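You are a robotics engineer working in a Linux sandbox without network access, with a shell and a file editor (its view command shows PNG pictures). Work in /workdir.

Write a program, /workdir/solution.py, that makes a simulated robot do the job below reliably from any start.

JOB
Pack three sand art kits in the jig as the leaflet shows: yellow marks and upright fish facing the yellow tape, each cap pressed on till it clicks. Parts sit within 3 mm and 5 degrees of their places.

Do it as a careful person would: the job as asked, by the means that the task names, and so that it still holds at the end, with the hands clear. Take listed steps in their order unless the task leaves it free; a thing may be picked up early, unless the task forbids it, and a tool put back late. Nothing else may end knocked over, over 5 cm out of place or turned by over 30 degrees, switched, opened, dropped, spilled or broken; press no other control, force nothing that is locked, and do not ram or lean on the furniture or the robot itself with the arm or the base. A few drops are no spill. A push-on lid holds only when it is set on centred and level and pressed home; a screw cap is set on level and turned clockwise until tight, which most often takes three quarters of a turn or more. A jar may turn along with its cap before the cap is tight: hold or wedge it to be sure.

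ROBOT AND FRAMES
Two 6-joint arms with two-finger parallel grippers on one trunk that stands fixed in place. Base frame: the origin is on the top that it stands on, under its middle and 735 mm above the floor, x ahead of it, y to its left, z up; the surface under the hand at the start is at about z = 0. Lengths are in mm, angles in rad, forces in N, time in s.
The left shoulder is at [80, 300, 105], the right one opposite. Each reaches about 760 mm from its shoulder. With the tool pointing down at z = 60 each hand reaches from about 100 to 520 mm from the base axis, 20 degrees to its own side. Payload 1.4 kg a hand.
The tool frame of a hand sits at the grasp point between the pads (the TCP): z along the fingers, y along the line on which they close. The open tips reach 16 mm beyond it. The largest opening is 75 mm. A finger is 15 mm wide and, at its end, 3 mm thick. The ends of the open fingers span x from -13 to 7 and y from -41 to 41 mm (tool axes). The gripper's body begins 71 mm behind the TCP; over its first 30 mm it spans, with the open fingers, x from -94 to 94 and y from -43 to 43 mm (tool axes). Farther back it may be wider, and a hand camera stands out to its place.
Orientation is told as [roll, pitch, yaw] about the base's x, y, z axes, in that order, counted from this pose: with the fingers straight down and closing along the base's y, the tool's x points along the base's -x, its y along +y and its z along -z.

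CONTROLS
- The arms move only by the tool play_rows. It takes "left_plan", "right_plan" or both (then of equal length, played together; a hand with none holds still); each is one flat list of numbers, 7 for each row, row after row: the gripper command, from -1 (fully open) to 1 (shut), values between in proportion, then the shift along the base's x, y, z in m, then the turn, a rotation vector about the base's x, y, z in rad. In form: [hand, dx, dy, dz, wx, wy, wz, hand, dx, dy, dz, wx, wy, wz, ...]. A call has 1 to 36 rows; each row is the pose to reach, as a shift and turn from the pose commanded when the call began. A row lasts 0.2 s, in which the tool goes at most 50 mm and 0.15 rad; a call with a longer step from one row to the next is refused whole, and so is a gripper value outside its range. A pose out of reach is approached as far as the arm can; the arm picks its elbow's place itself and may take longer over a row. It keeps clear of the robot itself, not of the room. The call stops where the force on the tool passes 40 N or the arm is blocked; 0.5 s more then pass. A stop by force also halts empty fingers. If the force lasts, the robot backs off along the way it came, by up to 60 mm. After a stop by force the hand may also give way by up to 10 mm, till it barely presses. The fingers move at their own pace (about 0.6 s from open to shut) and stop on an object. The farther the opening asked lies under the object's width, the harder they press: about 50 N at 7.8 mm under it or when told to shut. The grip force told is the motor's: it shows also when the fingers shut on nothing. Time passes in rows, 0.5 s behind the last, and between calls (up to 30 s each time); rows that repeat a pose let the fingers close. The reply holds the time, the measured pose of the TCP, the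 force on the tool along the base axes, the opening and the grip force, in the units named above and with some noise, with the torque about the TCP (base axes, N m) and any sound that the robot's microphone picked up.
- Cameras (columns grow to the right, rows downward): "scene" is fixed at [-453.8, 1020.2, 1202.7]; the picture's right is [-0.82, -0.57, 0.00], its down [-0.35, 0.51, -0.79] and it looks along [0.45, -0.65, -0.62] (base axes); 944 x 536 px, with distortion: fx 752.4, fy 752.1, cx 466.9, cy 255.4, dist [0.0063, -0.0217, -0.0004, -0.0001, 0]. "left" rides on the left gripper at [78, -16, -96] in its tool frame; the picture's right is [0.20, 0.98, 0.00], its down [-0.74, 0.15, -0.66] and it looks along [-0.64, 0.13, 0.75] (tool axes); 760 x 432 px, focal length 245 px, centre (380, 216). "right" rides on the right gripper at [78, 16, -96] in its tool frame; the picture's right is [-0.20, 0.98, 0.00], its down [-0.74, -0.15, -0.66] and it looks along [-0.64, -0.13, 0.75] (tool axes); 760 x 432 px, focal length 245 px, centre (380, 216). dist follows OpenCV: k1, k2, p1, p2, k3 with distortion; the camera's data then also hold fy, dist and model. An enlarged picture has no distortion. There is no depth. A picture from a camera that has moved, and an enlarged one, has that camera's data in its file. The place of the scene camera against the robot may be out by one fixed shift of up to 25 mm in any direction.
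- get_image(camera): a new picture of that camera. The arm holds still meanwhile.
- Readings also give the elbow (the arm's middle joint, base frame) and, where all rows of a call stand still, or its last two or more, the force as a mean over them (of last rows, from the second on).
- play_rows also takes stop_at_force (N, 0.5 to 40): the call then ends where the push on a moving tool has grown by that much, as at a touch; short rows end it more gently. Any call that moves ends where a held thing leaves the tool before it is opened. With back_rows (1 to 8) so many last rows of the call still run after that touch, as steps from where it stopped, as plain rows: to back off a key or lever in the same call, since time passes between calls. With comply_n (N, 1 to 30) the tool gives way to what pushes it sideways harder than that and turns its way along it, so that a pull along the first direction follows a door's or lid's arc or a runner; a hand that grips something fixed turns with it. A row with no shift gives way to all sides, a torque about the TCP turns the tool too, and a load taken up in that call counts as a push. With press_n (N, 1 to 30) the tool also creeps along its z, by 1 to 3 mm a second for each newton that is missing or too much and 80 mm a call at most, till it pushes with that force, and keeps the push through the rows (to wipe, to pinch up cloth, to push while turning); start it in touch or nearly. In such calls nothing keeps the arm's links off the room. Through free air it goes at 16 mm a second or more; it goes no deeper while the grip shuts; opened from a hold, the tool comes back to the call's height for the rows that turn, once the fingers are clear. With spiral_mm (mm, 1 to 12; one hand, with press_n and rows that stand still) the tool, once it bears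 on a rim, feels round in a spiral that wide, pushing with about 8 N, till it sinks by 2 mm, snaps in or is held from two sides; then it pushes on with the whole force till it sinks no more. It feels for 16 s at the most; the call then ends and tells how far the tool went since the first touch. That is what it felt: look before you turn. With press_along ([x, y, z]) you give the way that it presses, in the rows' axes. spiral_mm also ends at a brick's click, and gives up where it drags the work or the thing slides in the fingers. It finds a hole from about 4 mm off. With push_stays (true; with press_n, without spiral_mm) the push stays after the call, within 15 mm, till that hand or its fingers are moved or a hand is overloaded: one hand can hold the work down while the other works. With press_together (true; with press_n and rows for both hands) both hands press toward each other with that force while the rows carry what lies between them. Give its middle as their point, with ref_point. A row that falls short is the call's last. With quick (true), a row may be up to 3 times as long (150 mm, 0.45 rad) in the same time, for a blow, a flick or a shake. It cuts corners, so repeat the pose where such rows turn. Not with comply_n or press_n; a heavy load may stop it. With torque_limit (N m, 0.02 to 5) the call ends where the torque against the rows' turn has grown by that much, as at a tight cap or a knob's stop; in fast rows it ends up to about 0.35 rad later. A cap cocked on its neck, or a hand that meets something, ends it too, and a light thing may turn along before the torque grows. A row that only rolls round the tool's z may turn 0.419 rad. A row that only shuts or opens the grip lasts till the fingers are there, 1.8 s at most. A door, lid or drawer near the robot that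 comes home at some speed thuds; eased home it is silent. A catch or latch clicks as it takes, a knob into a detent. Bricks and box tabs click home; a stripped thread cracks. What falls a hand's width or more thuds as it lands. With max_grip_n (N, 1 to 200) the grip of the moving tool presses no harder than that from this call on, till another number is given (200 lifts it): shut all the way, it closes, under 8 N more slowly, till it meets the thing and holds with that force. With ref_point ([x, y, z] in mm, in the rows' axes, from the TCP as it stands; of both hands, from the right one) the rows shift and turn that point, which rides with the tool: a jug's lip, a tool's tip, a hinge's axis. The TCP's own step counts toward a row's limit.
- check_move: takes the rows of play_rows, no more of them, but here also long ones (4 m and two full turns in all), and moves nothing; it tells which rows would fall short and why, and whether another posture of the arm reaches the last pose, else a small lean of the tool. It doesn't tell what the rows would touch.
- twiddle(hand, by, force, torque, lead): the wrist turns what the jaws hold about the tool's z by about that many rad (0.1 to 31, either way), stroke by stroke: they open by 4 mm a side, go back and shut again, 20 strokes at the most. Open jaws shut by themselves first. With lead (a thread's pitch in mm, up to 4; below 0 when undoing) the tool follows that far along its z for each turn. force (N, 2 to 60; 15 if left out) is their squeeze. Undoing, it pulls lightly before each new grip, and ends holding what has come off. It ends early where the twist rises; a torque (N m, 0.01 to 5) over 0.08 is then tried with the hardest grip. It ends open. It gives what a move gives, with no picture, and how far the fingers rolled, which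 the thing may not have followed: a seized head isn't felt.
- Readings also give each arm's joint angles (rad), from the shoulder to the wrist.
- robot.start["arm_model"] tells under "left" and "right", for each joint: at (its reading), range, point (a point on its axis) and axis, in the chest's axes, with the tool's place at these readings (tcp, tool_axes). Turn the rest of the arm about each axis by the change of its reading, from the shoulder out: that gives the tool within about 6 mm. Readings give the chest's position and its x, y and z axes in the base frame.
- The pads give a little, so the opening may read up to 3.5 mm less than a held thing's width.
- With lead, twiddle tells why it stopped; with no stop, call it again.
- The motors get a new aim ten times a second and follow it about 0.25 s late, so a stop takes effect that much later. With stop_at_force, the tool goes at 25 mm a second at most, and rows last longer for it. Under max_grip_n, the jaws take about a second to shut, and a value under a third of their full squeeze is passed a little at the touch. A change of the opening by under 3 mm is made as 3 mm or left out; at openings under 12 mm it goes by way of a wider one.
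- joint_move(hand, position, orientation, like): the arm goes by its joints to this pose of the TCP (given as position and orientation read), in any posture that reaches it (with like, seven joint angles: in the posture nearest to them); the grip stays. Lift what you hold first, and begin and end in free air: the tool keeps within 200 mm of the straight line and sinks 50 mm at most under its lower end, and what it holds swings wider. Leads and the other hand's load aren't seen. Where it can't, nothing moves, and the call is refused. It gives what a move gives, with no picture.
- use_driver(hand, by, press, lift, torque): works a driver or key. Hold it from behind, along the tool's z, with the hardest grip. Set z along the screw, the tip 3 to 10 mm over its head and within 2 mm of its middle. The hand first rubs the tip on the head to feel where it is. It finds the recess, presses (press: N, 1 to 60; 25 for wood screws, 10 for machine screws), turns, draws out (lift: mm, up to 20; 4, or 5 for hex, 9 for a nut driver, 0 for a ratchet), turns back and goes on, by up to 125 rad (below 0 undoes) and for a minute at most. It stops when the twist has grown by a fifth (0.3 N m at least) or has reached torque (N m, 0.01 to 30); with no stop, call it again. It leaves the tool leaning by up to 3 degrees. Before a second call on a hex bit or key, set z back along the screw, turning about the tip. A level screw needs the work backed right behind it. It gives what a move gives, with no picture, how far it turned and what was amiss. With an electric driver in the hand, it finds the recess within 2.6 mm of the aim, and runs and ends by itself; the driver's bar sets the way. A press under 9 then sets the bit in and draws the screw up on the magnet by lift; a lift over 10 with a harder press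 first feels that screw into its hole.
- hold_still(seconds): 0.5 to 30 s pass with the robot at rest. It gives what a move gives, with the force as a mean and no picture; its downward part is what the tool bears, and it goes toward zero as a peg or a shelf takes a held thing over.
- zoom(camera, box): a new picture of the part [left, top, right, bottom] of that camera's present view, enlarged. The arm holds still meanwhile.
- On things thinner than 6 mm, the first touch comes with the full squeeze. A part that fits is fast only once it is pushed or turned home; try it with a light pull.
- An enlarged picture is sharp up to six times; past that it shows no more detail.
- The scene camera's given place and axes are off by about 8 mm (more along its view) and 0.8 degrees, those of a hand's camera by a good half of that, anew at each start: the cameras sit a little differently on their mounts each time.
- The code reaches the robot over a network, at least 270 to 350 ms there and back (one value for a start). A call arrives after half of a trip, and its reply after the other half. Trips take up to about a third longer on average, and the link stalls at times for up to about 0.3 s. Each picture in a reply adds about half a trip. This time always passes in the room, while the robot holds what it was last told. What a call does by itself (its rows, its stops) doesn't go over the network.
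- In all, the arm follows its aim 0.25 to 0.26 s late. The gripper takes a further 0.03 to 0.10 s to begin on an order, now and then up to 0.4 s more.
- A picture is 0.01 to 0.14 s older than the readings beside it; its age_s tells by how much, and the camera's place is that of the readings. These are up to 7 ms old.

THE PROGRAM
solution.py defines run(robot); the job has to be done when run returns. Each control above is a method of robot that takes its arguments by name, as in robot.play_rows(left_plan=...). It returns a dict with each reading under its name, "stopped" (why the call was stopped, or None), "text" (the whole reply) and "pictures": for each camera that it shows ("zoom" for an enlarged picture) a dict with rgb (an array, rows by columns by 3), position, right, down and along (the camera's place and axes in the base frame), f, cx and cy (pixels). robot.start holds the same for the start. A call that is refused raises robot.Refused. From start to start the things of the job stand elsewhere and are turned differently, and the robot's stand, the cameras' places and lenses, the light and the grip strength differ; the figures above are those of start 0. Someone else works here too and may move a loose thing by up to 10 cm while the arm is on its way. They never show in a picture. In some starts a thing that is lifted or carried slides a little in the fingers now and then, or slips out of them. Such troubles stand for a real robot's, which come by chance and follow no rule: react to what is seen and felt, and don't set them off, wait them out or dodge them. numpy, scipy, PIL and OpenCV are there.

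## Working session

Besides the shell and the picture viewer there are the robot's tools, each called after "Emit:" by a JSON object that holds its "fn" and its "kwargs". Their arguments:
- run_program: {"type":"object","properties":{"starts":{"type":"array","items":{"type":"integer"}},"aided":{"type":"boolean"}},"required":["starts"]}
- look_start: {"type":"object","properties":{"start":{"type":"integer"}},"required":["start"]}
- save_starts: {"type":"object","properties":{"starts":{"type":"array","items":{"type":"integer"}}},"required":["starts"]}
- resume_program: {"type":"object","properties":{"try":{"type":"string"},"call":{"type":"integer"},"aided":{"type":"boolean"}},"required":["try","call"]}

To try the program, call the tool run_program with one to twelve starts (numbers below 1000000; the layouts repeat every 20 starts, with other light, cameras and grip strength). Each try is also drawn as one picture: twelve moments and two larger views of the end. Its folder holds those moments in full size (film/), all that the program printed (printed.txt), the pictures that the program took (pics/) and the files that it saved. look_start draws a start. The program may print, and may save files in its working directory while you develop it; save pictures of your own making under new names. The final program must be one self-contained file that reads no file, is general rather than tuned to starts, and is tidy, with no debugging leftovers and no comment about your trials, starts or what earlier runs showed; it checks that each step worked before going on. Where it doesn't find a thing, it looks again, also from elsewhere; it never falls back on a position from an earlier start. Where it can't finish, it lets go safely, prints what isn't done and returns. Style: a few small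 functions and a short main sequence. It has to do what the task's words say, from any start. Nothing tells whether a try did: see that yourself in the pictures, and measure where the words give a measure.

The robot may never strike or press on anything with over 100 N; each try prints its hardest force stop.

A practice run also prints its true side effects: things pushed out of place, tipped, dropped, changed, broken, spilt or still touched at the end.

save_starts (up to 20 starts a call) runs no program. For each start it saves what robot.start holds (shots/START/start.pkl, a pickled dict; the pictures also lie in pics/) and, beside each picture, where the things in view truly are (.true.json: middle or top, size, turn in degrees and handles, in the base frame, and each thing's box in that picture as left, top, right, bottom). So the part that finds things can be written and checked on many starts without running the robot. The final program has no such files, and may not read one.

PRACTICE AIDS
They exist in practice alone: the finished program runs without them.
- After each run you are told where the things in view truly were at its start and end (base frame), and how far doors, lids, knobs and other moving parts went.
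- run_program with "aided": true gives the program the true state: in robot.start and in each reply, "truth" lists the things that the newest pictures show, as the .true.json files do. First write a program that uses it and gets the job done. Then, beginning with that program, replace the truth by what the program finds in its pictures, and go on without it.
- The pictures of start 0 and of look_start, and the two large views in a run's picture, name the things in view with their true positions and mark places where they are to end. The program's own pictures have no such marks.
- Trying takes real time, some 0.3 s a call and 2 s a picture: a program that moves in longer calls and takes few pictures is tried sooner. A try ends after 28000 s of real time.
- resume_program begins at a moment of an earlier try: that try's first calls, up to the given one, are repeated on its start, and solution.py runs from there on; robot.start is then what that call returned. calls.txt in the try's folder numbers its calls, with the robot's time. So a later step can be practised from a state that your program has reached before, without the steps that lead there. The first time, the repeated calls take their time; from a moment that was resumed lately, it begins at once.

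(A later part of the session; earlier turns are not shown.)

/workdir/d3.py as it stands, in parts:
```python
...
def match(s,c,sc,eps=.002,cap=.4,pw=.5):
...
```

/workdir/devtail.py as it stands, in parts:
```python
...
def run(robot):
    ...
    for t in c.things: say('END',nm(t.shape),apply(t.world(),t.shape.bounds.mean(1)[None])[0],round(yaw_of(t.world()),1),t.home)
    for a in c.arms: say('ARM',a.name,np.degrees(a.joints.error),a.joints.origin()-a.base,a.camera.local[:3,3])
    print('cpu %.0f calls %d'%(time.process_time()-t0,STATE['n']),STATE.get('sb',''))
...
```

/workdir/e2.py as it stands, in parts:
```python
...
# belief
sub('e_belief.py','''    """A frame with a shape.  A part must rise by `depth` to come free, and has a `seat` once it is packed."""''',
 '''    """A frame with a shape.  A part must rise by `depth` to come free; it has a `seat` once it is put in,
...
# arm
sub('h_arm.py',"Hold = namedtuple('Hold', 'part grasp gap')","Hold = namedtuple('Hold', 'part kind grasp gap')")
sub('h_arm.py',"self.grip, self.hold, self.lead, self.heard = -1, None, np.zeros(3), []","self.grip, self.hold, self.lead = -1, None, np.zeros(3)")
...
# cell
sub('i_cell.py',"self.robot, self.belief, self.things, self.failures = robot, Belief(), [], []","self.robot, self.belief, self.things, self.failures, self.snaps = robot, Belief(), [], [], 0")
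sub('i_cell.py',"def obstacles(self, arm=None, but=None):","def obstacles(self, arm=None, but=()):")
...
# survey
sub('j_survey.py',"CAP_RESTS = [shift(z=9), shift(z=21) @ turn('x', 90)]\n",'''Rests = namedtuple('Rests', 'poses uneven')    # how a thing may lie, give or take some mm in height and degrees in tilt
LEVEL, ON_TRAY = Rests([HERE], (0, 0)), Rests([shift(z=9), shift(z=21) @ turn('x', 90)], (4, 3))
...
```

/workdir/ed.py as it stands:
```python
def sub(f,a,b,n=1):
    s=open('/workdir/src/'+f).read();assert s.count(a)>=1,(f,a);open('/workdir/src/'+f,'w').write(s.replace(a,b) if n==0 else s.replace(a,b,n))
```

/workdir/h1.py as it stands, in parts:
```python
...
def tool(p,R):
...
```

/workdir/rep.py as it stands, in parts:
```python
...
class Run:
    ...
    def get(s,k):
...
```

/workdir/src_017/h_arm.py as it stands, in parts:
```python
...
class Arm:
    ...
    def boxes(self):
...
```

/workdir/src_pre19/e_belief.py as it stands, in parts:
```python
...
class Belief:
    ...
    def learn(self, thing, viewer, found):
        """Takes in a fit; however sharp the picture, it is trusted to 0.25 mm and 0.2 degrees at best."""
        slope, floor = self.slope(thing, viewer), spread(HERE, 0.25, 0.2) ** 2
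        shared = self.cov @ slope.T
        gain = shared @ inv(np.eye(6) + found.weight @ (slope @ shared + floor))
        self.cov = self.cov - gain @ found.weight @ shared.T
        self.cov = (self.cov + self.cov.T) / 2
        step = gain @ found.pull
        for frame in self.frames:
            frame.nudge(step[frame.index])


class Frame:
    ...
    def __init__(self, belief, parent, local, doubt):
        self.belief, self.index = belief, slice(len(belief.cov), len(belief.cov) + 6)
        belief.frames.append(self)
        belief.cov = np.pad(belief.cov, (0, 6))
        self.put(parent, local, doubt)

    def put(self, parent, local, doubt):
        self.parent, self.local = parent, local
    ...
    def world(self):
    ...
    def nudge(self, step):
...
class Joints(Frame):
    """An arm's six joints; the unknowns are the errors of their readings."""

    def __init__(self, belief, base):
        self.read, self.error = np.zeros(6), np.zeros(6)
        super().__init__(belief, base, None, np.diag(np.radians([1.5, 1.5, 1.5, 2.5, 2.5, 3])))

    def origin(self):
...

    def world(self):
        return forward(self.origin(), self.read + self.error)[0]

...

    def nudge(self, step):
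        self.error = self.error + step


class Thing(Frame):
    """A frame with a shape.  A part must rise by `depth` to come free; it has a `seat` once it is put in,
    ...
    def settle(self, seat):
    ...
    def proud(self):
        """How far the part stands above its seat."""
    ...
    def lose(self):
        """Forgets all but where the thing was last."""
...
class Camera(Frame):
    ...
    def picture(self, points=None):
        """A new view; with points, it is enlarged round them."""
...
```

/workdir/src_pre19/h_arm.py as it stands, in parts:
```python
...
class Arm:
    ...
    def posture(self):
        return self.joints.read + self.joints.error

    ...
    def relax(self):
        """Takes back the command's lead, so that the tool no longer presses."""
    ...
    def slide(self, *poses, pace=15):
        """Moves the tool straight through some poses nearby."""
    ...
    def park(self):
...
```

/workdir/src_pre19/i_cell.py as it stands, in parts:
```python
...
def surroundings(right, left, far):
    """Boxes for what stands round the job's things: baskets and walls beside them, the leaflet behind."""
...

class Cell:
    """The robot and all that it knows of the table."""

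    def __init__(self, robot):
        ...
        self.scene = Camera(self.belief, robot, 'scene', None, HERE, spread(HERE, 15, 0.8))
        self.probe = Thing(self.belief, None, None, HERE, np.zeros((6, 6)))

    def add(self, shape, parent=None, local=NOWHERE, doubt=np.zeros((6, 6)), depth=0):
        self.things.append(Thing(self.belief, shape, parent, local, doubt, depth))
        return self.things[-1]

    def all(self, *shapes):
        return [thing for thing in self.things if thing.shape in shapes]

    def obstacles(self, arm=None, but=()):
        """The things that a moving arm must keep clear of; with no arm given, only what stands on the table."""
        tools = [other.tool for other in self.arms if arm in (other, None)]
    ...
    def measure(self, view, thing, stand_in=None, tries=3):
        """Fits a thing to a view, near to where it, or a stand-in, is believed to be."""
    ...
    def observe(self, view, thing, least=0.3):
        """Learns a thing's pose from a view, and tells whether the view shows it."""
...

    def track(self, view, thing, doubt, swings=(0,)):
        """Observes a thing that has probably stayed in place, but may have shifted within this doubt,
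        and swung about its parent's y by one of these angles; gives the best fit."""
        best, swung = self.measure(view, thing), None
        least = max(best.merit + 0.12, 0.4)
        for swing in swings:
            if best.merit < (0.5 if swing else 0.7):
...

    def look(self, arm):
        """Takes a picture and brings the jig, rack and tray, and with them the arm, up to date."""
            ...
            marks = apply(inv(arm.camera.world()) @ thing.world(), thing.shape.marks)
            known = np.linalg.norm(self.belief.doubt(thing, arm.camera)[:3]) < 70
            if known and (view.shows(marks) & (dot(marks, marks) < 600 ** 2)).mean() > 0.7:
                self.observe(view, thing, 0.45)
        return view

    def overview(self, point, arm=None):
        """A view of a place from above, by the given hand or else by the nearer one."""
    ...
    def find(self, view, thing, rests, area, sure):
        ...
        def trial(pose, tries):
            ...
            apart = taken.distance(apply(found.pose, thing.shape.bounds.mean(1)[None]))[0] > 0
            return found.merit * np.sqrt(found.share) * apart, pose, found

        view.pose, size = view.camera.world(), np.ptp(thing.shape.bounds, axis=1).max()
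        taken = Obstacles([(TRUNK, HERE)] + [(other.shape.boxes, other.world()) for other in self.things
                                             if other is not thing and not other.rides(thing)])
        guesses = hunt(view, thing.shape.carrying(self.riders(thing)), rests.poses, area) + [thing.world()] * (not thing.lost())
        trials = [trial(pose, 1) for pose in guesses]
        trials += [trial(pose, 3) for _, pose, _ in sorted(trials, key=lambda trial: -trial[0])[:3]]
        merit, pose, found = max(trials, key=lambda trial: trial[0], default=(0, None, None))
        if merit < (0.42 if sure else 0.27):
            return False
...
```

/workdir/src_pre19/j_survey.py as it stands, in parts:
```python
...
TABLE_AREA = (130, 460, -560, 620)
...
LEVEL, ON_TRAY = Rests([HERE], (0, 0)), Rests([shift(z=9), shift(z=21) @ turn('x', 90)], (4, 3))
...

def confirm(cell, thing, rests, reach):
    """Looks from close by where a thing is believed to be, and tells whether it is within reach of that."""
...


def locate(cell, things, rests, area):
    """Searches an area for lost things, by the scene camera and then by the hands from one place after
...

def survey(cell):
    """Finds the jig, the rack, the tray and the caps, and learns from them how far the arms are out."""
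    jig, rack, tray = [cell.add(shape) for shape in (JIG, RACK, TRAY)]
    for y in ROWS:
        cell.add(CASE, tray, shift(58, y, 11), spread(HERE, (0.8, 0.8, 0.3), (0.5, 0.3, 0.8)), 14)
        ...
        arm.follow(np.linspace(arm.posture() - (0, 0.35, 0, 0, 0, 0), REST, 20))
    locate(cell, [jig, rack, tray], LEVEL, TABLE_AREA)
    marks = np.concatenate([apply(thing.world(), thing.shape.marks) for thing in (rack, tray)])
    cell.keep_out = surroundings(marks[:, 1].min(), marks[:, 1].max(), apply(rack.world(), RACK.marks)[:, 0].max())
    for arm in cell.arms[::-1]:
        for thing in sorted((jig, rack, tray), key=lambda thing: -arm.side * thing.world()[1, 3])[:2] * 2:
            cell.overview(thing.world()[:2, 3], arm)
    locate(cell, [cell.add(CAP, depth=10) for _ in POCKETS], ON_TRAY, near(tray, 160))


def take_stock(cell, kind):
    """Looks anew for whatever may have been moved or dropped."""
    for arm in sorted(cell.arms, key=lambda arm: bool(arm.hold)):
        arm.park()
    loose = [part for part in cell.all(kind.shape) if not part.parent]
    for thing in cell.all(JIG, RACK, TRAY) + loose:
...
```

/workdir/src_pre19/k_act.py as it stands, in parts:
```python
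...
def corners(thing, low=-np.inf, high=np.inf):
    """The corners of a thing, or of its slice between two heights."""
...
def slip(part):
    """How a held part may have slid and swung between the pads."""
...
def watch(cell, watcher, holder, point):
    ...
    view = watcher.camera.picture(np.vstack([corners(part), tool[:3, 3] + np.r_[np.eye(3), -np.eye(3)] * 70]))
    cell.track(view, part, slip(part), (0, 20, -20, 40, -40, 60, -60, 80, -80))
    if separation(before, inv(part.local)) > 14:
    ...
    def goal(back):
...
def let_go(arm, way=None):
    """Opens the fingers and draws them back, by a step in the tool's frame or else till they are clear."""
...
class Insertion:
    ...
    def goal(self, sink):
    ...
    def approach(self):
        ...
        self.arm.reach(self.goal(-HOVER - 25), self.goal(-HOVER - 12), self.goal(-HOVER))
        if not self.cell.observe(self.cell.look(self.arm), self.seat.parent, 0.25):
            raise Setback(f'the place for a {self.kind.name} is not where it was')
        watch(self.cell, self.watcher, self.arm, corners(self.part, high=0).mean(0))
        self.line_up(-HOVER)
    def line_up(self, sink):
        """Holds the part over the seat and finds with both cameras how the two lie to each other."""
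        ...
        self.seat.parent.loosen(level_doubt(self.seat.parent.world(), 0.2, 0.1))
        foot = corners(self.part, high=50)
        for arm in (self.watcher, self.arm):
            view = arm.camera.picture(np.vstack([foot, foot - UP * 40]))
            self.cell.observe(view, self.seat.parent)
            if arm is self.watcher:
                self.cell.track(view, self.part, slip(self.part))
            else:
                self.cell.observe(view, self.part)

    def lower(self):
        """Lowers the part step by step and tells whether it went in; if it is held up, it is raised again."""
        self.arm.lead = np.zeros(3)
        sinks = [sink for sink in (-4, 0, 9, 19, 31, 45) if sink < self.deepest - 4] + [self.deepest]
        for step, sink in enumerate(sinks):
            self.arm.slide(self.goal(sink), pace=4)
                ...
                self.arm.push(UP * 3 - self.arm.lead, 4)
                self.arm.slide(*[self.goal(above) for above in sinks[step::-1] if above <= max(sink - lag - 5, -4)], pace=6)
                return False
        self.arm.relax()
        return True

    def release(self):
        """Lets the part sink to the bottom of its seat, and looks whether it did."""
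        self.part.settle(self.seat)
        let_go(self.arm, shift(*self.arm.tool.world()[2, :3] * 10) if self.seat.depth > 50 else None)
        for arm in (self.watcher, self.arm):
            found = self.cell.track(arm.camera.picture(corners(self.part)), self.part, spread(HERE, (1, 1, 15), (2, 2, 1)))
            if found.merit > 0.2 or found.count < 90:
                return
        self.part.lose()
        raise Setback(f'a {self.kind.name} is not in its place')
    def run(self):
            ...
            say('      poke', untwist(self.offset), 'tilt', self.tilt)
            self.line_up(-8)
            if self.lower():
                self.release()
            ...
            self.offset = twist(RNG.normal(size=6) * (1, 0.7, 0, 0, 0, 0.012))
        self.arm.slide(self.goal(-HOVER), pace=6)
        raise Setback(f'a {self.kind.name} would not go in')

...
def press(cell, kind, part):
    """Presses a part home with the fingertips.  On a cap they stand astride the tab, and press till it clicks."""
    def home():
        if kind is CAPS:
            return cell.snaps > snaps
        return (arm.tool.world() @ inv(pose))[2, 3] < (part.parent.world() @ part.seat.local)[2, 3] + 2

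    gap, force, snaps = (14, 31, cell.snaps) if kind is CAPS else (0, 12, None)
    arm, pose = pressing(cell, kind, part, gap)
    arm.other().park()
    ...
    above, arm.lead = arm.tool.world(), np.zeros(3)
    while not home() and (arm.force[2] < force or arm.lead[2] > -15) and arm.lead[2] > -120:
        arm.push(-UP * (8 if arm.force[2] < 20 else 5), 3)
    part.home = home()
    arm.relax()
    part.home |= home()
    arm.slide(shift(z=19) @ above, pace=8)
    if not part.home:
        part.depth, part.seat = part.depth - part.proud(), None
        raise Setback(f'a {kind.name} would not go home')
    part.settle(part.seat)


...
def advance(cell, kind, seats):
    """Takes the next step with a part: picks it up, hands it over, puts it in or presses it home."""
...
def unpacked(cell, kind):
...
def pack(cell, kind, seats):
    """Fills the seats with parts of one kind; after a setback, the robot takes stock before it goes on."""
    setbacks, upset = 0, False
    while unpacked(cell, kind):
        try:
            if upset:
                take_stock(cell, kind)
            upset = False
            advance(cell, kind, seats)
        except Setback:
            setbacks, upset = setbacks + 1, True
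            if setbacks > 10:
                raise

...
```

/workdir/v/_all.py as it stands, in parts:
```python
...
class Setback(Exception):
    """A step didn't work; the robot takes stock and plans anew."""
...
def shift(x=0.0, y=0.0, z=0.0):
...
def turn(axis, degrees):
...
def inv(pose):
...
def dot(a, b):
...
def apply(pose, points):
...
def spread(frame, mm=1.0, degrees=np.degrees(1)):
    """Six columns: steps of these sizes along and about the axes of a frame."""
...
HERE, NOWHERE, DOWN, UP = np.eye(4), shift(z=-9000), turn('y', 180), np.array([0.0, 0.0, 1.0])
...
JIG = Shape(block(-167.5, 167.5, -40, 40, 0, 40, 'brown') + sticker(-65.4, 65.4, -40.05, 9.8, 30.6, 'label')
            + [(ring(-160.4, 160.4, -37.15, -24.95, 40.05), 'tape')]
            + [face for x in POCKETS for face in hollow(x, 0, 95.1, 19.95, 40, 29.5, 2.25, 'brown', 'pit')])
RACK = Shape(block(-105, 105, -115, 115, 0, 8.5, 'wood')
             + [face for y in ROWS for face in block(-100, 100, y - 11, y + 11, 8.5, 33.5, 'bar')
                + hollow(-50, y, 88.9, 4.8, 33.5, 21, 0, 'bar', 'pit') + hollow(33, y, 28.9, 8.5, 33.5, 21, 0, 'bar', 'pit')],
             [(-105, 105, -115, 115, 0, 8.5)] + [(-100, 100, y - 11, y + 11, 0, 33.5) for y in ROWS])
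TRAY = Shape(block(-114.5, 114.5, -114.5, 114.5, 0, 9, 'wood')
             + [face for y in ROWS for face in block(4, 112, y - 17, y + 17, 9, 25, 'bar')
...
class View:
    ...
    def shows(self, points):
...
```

View /workdir/v/a.png

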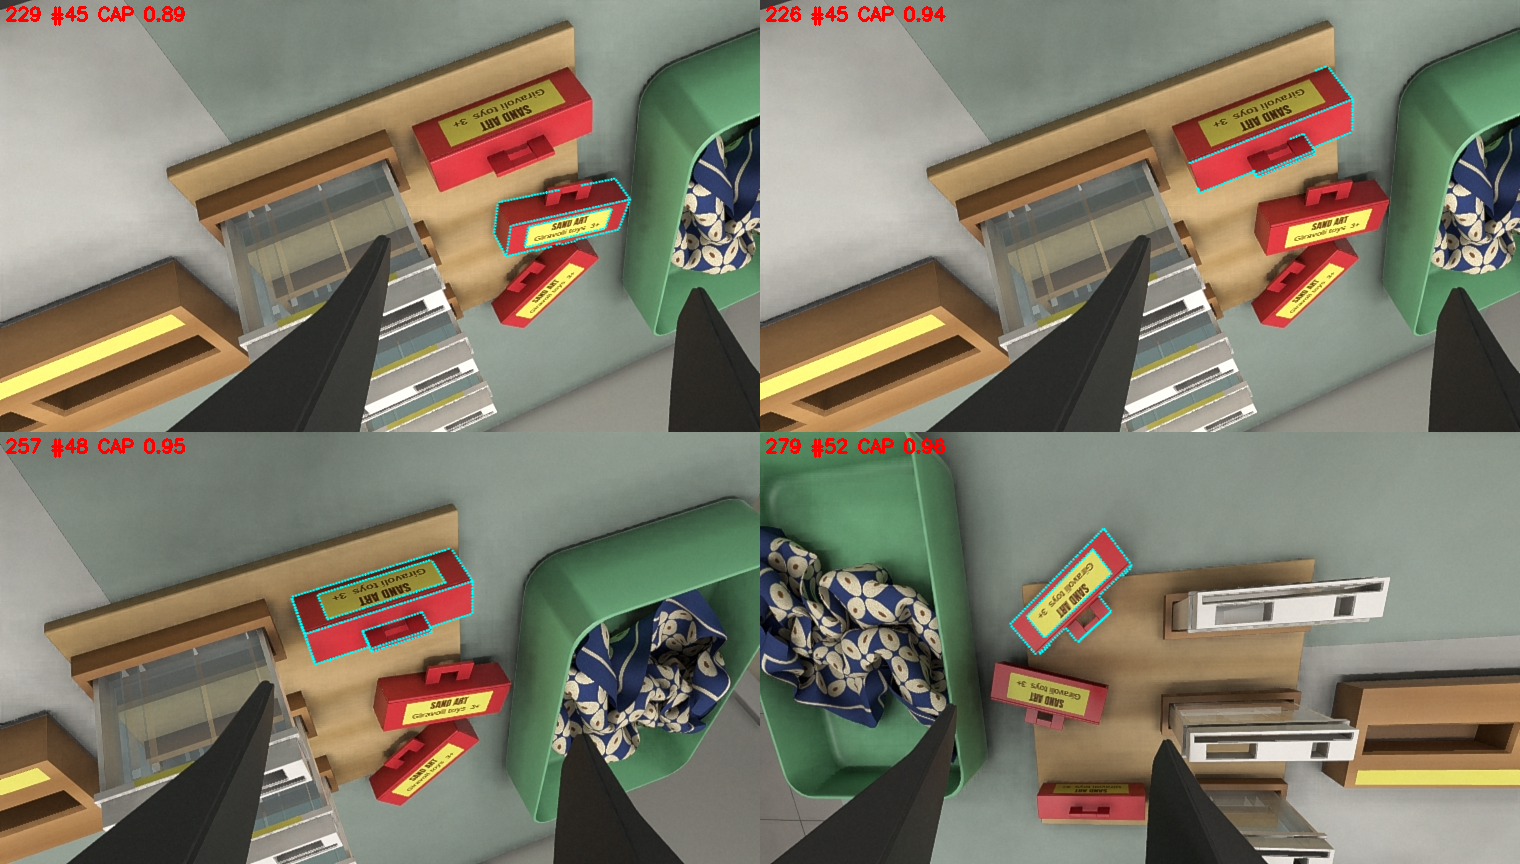

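```bash
cd /workdir && export OMP_NUM_THREADS=1 OPENBLAS_NUM_THREADS=1 && cat > fl.py <<'EOF'
from rep import *
import re
for d in sorted(sum([glob.glob(f'/workdir/runs/{a}*') for a in sys.argv[1:]],[])):
    r=Run(d);out=''
    for l in [l for l in open(d+'/log.txt') if re.match(r'    find (left|right) CAP True',l)][:3]:
        k=int(re.findall(r'\(\S+, (\d+)\)',l)[0])
        views,shape,riders,g,others,doubt,f=r.get(k);v=views[0]
        if abs(g[2,2])>.5: continue
        m=apply(g,shape.boxes[0].mean(1)[None])[0];g2=shift(*m)@turn('z',180)@shift(*-m)@g
        ld=lambda p:np.linalg.cholesky(doubt@doubt.T*0+(lambda D:D@D.T)(level_doubt(p,5,5,4,3))+np.eye(6)*1e-8)
        a=fit(v,shape,riders,g,others,ld(g)*1.3,3);b=fit(v,shape,riders,g2,others,ld(g2)*1.3,3)
        out+=f'  [{k}] {a.merit:.2f}/{a.count} vs {b.merit:.2f}/{b.count}'
    print(d[14:],out)
EOF
python fl.py 017 018
```

```text
017_start0   [215] 0.98/203 vs 0.71/251  [228] 0.97/192 vs 0.75/214  [256] 0.95/276 vs 0.86/222
017_start1   [218] 0.89/300 vs 0.77/299  [259] 0.98/300 vs 0.75/300
017_start2   [217] 0.97/200 vs 0.80/199
017_start3   [247] 0.94/300 vs 0.79/300  [268] 0.92/300 vs 0.81/300
017_start4   [229] 0.95/206 vs 0.66/285  [249] 0.97/148 vs 0.79/143  [272] 0.96/283 vs 0.76/300
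017_start5   [235] 0.96/242 vs 0.84/237
017_start6   [284] 0.97/190 vs 0.72/201  [302] 0.87/260 vs 0.80/268  [321] 0.98/175 vs 0.72/176
017_start8   [255] 0.97/300 vs 0.76/300  [272] 0.94/258 vs 0.82/300
018_start0   [346] 0.98/270 vs 0.75/260  [390] 0.84/240 vs 0.75/274
018_start10 
018_start11   [280] 0.97/300 vs 0.80/300
018_start3   [227] 0.80/271 vs 0.71/267  [247] 0.96/224 vs 0.80/224
018_start5   [229] 0.91/235 vs 0.92/261  [279] 0.96/253 vs 0.83/214
018_start7   [254] 0.95/300 vs 0.69/300
018_start8   [257] 0.96/202 vs 0.83/183  [276] 0.93/221 vs 0.83/257
018_start9   [226] 0.96/272 vs 0.75/300
```

```bash
cd /workdir && cat > e20.py <<'EOF'
from ed import sub
# ---- belief
sub('e_belief.py','''        """Takes in a fit; however sharp the picture, it is trusted to 0.25 mm and 0.2 degrees at best."""
        slope, floor = self.slope(thing, viewer), spread(HERE, 0.25, 0.2) ** 2
        shared = self.cov @ slope.T
        gain = shared @ inv(np.eye(6) + found.weight @ (slope @ shared + floor))
        self.cov = self.cov - gain @ found.weight @ shared.T
        self.cov = (self.cov + self.cov.T) / 2
        step = gain @ found.pull
        for frame in self.frames:
            frame.nudge(step[frame.index])
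''','''        """Takes in a fit, and tells by how many standard deviations it was off the belief.
        However sharp the picture, it is trusted to 0.25 mm and 0.2 degrees at best."""
        slope = self.slope(thing, viewer)
        shared = self.cov @ slope.T
        scatter = slope @ shared + spread(HERE, 0.25, 0.2) ** 2
        gain = inv(np.eye(6) + found.weight @ scatter)
        self.cov = self.cov - shared @ gain @ found.weight @ shared.T
        self.cov = (self.cov + self.cov.T) / 2
        pull = gain @ found.pull
        for frame in self.frames:
            frame.nudge(shared[frame.index] @ pull)
        return np.sqrt(pull @ scatter @ pull)
''')
sub('e_belief.py','''        self.belief, self.index = belief, slice(len(belief.cov), len(belief.cov) + 6)
        belief.frames.append(self)
        belief.cov = np.pad(belief.cov, (0, 6))
        self.put(parent, local, doubt)
''','''        self.belief, self.index = belief, slice(len(belief.cov), len(belief.cov) + 6)
        belief.frames.append(self)
        belief.cov = np.pad(belief.cov, (0, 6))
        self.first = parent, local, doubt
        self.put(*self.first)
''')
sub('e_belief.py','''    """An arm's six joints; the unknowns are the errors of their readings."""

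    def __init__(self, belief, base):
        self.read, self.error = np.zeros(6), np.zeros(6)
        super().__init__(belief, base, None, np.diag(np.radians([1.5, 1.5, 1.5, 2.5, 2.5, 3])))
''','''    """An arm's six joints; in place of a pose, `local` holds the errors of their readings."""

    def __init__(self, belief, base):
        self.read = np.zeros(6)
        super().__init__(belief, base, np.zeros(6), np.diag(np.radians([1.5, 1.5, 1.5, 2.5, 2.5, 3])))
''')
sub('e_belief.py','self.read + self.error','self.read + self.local',0)
sub('e_belief.py','self.error = self.error + step','self.local = self.local + step')
sub('h_arm.py','self.joints.error','self.joints.local',0)
# ---- cell
sub('i_cell.py','''        self.probe = Thing(self.belief, None, None, HERE, np.zeros((6, 6)))
''','''        self.probe = Thing(self.belief, None, None, HERE, np.zeros((6, 6)))
        self.rig, self.surprise = list(self.belief.frames), 0

    def forget(self):
        """Drops what was learnt of the arms and cameras, and where the jig, the rack and the tray stand."""
        for frame in self.rig:
            frame.put(*frame.first)
        for thing in self.all(JIG, RACK, TRAY):
            thing.lose()
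        self.surprise = 0
''')
sub('i_cell.py','''    def track(self, view, thing, doubt, swings=(0,)):
        """Observes a thing that has probably stayed in place, but may have shifted within this doubt,
        and swung about its parent's y by one of these angles; gives the best fit."""
        best, swung = self.measure(view, thing), None
        least = max(best.merit + 0.12, 0.4)
        for swing in swings:''','''    def track(self, view, thing, doubt, swings=()):
        """Observes a thing that has probably stayed in place, but may have shifted within this doubt,
        and swung about its parent's y by one of these angles; gives the best fit."""
        best, swung = self.measure(view, thing), None
        least = max(best.merit + 0.12, 0.4)
        for swing in (0, *swings):''')
sub('i_cell.py','''            known = np.linalg.norm(self.belief.doubt(thing, arm.camera)[:3]) < 70
            if known and (view.shows(marks) & (dot(marks, marks) < 600 ** 2)).mean() > 0.7:
                self.observe(view, thing, 0.45)
''','''            doubt = np.linalg.norm(self.belief.doubt(thing, arm.camera)[:3])
            if doubt < 70 and (view.shows(marks) & (dot(marks, marks) < 600 ** 2)).mean() > 0.7:
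                found = self.measure(view, thing, tries=3 + int(doubt / 6))
                if found.merit > np.interp(doubt, (10, 25), (0.45, 0.6)):
                    self.surprise = max(self.surprise, self.belief.learn(thing, view.camera, found))
''')
sub('i_cell.py','''            return found.merit * np.sqrt(found.share) * apart, pose, found
''','''            return found.merit * np.sqrt(found.share) * apart, pose, found

        def doubt(trial):
            return -trial[0] * trial[2].count ** 0.25
''')
sub('i_cell.py','''        trials = [trial(pose, 1) for pose in guesses]
        trials += [trial(pose, 3) for _, pose, _ in sorted(trials, key=lambda trial: -trial[0])[:3]]
        merit, pose, found = max(trials, key=lambda trial: trial[0], default=(0, None, None))
''','''        trials = sorted([trial(pose, 1) for pose in guesses], key=doubt)
        likely = [pose for _, pose, _ in trials[:3]]
        trials += [trial(pose, 3) for pose in likely + [turned_round(thing.shape, pose) for pose in likely[:2]]]
        merit, pose, found = min(trials, key=doubt, default=(0, None, None))
''')
sub('i_cell.py','''class Cell:''','''def turned_round(shape, pose):
    """The pose in which a thing's main body lies just the same, but the other way round."""
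    middle = shift(*apply(pose, shape.boxes[:1].mean(2))[0])
    return middle @ turn('z', 180) @ inv(middle) @ pose


class Cell:''')
# ---- survey
sub('j_survey.py','''def survey(cell):
    """Finds the jig, the rack, the tray and the caps, and learns from them how far the arms are out."""
    jig, rack, tray = [cell.add(shape) for shape in (JIG, RACK, TRAY)]
''','''def calibrate(cell):
    """Finds the jig, the rack and the tray, and learns from them how far the arms are out.
    If the pictures contradict each other, it begins anew."""
    _, rack, tray = fixtures = cell.all(JIG, RACK, TRAY)
    for _ in range(3):
        cell.forget()
        locate(cell, fixtures, LEVEL, TABLE_AREA)
        marks = np.concatenate([apply(thing.world(), thing.shape.marks) for thing in (rack, tray)])
        cell.keep_out = surroundings(marks[:, 1].min(), marks[:, 1].max(), apply(rack.world(), RACK.marks)[:, 0].max())
        for arm in cell.arms[::-1]:
            for thing in sorted(fixtures, key=lambda thing: -arm.side * thing.world()[1, 3])[:2] * 2:
                cell.overview(thing.world()[:2, 3], arm)
        park(cell)
        if cell.surprise < 3.2:
            return


def survey(cell):
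    """Finds all the things of the job."""
    _, rack, tray = [cell.add(shape) for shape in (JIG, RACK, TRAY)]
''')
sub('j_survey.py','''    locate(cell, [jig, rack, tray], LEVEL, TABLE_AREA)
    marks = np.concatenate([apply(thing.world(), thing.shape.marks) for thing in (rack, tray)])
    cell.keep_out = surroundings(marks[:, 1].min(), marks[:, 1].max(), apply(rack.world(), RACK.marks)[:, 0].max())
    for arm in cell.arms[::-1]:
        for thing in sorted((jig, rack, tray), key=lambda thing: -arm.side * thing.world()[1, 3])[:2] * 2:
            cell.overview(thing.world()[:2, 3], arm)
''','''    calibrate(cell)
''')
sub('j_survey.py','''def confirm(''','''def park(cell):
    for arm in sorted(cell.arms, key=lambda arm: bool(arm.hold)):
        arm.park()


def confirm(''')
sub('j_survey.py','''    for arm in sorted(cell.arms, key=lambda arm: bool(arm.hold)):
        arm.park()
    loose''','''    park(cell)
    if cell.surprise > 6:
        calibrate(cell)
    loose''')
# ---- acting
sub('k_act.py','''    cell.track(view, part, slip(part), (0, 20, -20, 40, -40, 60, -60, 80, -80))''',
'''    cell.track(view, part, slip(part), (20, -20, 40, -40, 60, -60, 80, -80) if kind is CAPS else ())''')
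sub('k_act.py','''        if not self.cell.observe(self.cell.look(self.arm), self.seat.parent, 0.25):
            raise Setback(f'the place for a {self.kind.name} is not where it was')
''','''        self.cell.observe(self.cell.look(self.arm), self.seat.parent)
''')
sub('k_act.py','''        foot = corners(self.part, high=50)
        for arm in (self.watcher, self.arm):
            view = arm.camera.picture(np.vstack([foot, foot - UP * 40]))
            self.cell.observe(view, self.seat.parent)
''','''        foot, seen = corners(self.part, high=50), False
        for arm in (self.watcher, self.arm):
            view = arm.camera.picture(np.vstack([foot, foot - UP * 40]))
            seen |= self.cell.observe(view, self.seat.parent)
''')
sub('k_act.py','''                self.cell.observe(view, self.part)

''','''                self.cell.observe(view, self.part)
        if not seen:
            raise Setback(f'the place for a {self.kind.name} is not where it was')

''')
sub('k_act.py','''        self.arm.lead = np.zeros(3)
        sinks = [sink''','''        sinks = [sink''')
sub('k_act.py','''                self.arm.slide(*[self.goal(above) for above in sinks[step::-1] if above <= max(sink - lag - 5, -4)], pace=6)
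''','''                self.arm.slide(*[self.goal(above) for above in sinks[step::-1] if above < sink - lag - 5], self.goal(-HOVER), pace=6)
''')
sub('k_act.py','''            self.line_up(-8)
''','''            self.arm.lead = np.zeros(3)
            self.line_up(-8)
''')
sub('k_act.py','''        self.arm.slide(self.goal(-HOVER), pace=6)
        raise Setback(f'a {self.kind.name} would not go in')''','''        raise Setback(f'a {self.kind.name} would not go in')''')
sub('k_act.py','''        self.part.settle(self.seat)
        let_go(self.arm, shift(*self.arm.tool.world()[2, :3] * 10) if self.seat.depth > 50 else None)
        for arm in (self.watcher, self.arm):
            found = self.cell.track(arm.camera.picture(corners(self.part)), self.part, spread(HERE, (1, 1, 15), (2, 2, 1)))
            if found.merit > 0.2 or found.count < 90:
                return
''','''        hidden = self.seat.depth > 50
        self.part.settle(self.seat)
        let_go(self.arm, shift(*self.arm.tool.world()[2, :3] * 10) if hidden else None)
        for arm in (self.watcher, self.arm):
            found = self.cell.track(arm.camera.picture(corners(self.part)), self.part, spread(HERE, (0.5, 0.5, 15), 0.3))
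            if found.merit > 0.2 or found.count < 90 or hidden:
                return
''')
sub('k_act.py','''    """Presses a part home with the fingertips.  On a cap they stand astride the tab, and press till it clicks."""
    def home():
        if kind is CAPS:
            return cell.snaps > snaps
        return (arm.tool.world() @ inv(pose))[2, 3] < (part.parent.world() @ part.seat.local)[2, 3] + 2

    gap, force, snaps = (14, 31, cell.snaps) if kind is CAPS else (0, 12, None)
''','''    """Presses a part home with the fingertips.  On a cap they stand astride the tab, and press till it clicks."""
    gap, force, snaps = (14, 31, cell.snaps) if kind is CAPS else (0, 10, cell.snaps)
''')
sub('k_act.py','''    while not home() and (arm''','''    while cell.snaps == snaps and (arm''')
sub('k_act.py','''    part.home = home()
    arm.relax()
    part.home |= home()
    arm.slide(shift(z=19) @ above, pace=8)
    if not part.home:
        part.depth, part.seat = part.depth - part.proud(), None
        raise Setback(f'a {kind.name} would not go home')
    part.settle(part.seat)
''','''    arm.relax()
    part.home = cell.snaps > snaps or kind is not CAPS
    arm.slide(shift(z=19) @ above, pace=8)
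    if not part.home:
        part.depth, part.seat = part.depth - part.proud(), None
        raise Setback('a cap did not click')
    part.settle(part.seat)
''')
sub('k_act.py','''    """Fills the seats with parts of one kind; after a setback, the robot takes stock before it goes on."""
    setbacks, upset = 0, False
    while unpacked(cell, kind):
        try:
            if upset:
                take_stock(cell, kind)
            upset = False
            advance(cell, kind, seats)
        except Setback:
            setbacks, upset = setbacks + 1, True
            if setbacks > 10:
''','''    """Fills the seats with parts of one kind.  For loose parts, and after a setback, the robot first takes stock."""
    setbacks, unsure = 0, any(not part.parent for part in cell.all(kind.shape))
    while unpacked(cell, kind):
        try:
            if unsure:
                take_stock(cell, kind)
            unsure = False
            advance(cell, kind, seats)
        except Setback:
            setbacks, unsure = setbacks + 1, True
            cell.surprise += 1
            if setbacks > 12:
''')
EOF
python e20.py && sed -i 's/a.joints.error/a.joints.local/' devtail.py && grep -n "joints.error" *.py | head; ./build.sh; cat mock.py
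```

```text
e20.py:48:sub('h_arm.py','self.joints.error','self.joints.local',0)
solution.py:885:        return self.joints.read + self.joints.error
solution.py:890:        read = joints - self.joints.error
solution.py:945:        poses = np.vstack([[self.told], forward(self.base, np.array(postures) - self.joints.error)[0]])
solution.py:1627:    for a in c.arms: say('ARM',a.name,np.degrees(a.joints.error),a.joints.origin()-a.base,a.camera.local[:3,3])
1674 solution.py
"""kinematic mock with oracle vision: checks the logic only"""
import sys,os,glob,json,pickle,time
os.makedirs('/workdir/v/mock',exist_ok=True);sys.path.insert(0,'/workdir')
from kin import layout
os.chdir('/workdir/v/mock')
def play(i):
    G={};src=''.join(open(f).read() for f in sorted(glob.glob('/workdir/src/[a-z]_*.py')))+open('/workdir/devtail.py').read().replace("'log.txt'",f"'log{i}.txt'")
    open('all.py','w').write(src);exec(compile(src,'all.py','exec'),G);globals().update({k:v for k,v in G.items() if k not in('run','time','sys')})
    L=layout(i);J=shift(*L['jig'][0]['centre'][:2])@turn('z',L['jig'][0]['yaw'])
    R=shift(L['strip'][1]['centre'][0],L['strip'][1]['centre'][1]+33)@turn('z',-90)
    c=L['case'][1];T=shift(*c['centre'][:2])@turn('z',c['yaw'])@shift(-58)
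    caps=[shift(*c['centre'])@turn('z',c['yaw'])@turn('x',c['tilt'])@shift(z=-24) for c in L['cap']]
    true={id(JIG):[J],id(RACK):[R],id(TRAY):[T],id(CAP):caps}
    class Robot:
        Refused=RuntimeError
        def __init__(s):
            s.start=pickle.load(open(f'/workdir/shots/{i}/start.pkl','rb'));s.st={k:v for k,v in s.start.items() if k!='pictures'};s.worst=99;s.pics=0
        def play_rows(s,left_plan=None,right_plan=None,**o):
            h='left' if left_plan else 'right';P=np.reshape(left_plan or right_plan,(-1,7));assert len(P)<=36
            arm=STATE['cell'].arms[h=='right'];Rs=Rotation.from_rotvec(np.vstack([[0,0,0],P[:,4:]]))
            assert (Rs[1:]*Rs[:-1].inv()).magnitude().max()<.15 and np.linalg.norm(np.diff(np.vstack([[0,0,0],P[:,1:4]]),axis=0),axis=1).max()<.05
            Ts=np.tile(arm.told,(len(P),1,1));Ts[:,:3,3]+=P[:,1:4]*1000;Ts[:,:3,:3]=Rs[1:].as_matrix()@arm.told[:3,:3]
            q,sl=inverse(arm.base,Ts);m=np.minimum(np.minimum(q-LOWER,UPPER-q).min(1),sl).min()
            if m<0: say('   MOCK limit',m);print('limit',round(m,3),end=' ')
            s.st[h+'_position']=Ts[-1,:3,3];s.st[h+'_orientation']=Rotation.from_matrix((Ts[-1]@DOWN)[:3,:3]).as_euler('xyz')
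            gap=(1-P[-1,0])*37.5
            if gap<1:
                f=sys._getframe()
                while f and f.f_code.co_name!='take': f=f.f_back
                gap=f.f_locals['width']-1 if f and f.f_locals['arm'] is arm else s.st[h+'_finger_gap']
            s.st[h+'_finger_gap']=gap;s.st['time']+=.2*len(P)+.85
            return dict(s.st,heard='snap' if sys._getframe(4).f_code.co_name=='press' and sys._getframe(3).f_code.co_name=='push' else None)
        def get_image(s,camera): s.pics+=1;return {'pictures':{camera:dict(s.start['pictures'][camera])}}
        def zoom(s,camera,box): s.pics+=1;assert min(box)>=0 and camera=='scene' or box[2]<=760 and box[3]<=432;return {'pictures':{'zoom':dict(s.start['pictures'][camera])}}
    def ofit(views,shape,riders,guess,others,doubt,tries):
        return Fit(.8,200,1,guess,np.diag([4]*3+[1e4]*3),np.zeros(6))
    def ofind(s,view,thing,rests,area,least):
        if not hasattr(thing,'mock'): thing.mock=true[id(thing.shape)].pop(0)
        thing.put(None,thing.mock,spread(HERE,1,.1));return True
    if not os.environ.get('REAL'): G['fit']=ofit;Cell.find=ofind
    r=Robot();print(i,end=': ');G['run'](r)
    t=open(f'log{i}.txt').read();print('   t=%.0f pics %d handovers %d setbacks'%(r.st['time'],r.pics,t.count('>> hand_over')),[l[11:] for l in t.split('\n') if l.startswith('!!')],'done',sum(bool(x.home) for x in STATE['cell'].things),flush=True)
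for i in map(int,sys.argv[1:]): play(i)
```

```bash
cd /workdir && export OMP_NUM_THREADS=1 OPENBLAS_NUM_THREADS=1 && sed -i 's/\.surprise/.mistrust/g' src/*.py && python - <<'EOF'
from ed import sub
sub('i_cell.py',"        self.rig, self.mistrust = list(self.belief.frames), 0\n","        self.rig = list(self.belief.frames)\n        self.mistrust = 0    # how far pictures and setbacks speak against what was learnt of the rig\n")
EOF
./build.sh && (python mock.py 0 5 > v/m1.txt 2>&1 & python mock.py 13 17 > v/m2.txt 2>&1; wait); cat v/m1.txt v/m2.txt | cut -c1-200
```

```text
1675 solution.py
0: cpu 32 calls 805 
   t=1153 pics 268 handovers 6 setbacks [] done 15
5: cpu 43 calls 803 ['#148 no free way']
   t=1135 pics 266 handovers 5 setbacks ['no free way'] done 15
13: cpu 29 calls 793 
   t=1119 pics 262 handovers 5 setbacks [] done 15
17: cpu 43 calls 725 ['#398 no free way']
   t=1024 pics 241 handovers 1 setbacks ['no free way'] done 15
```

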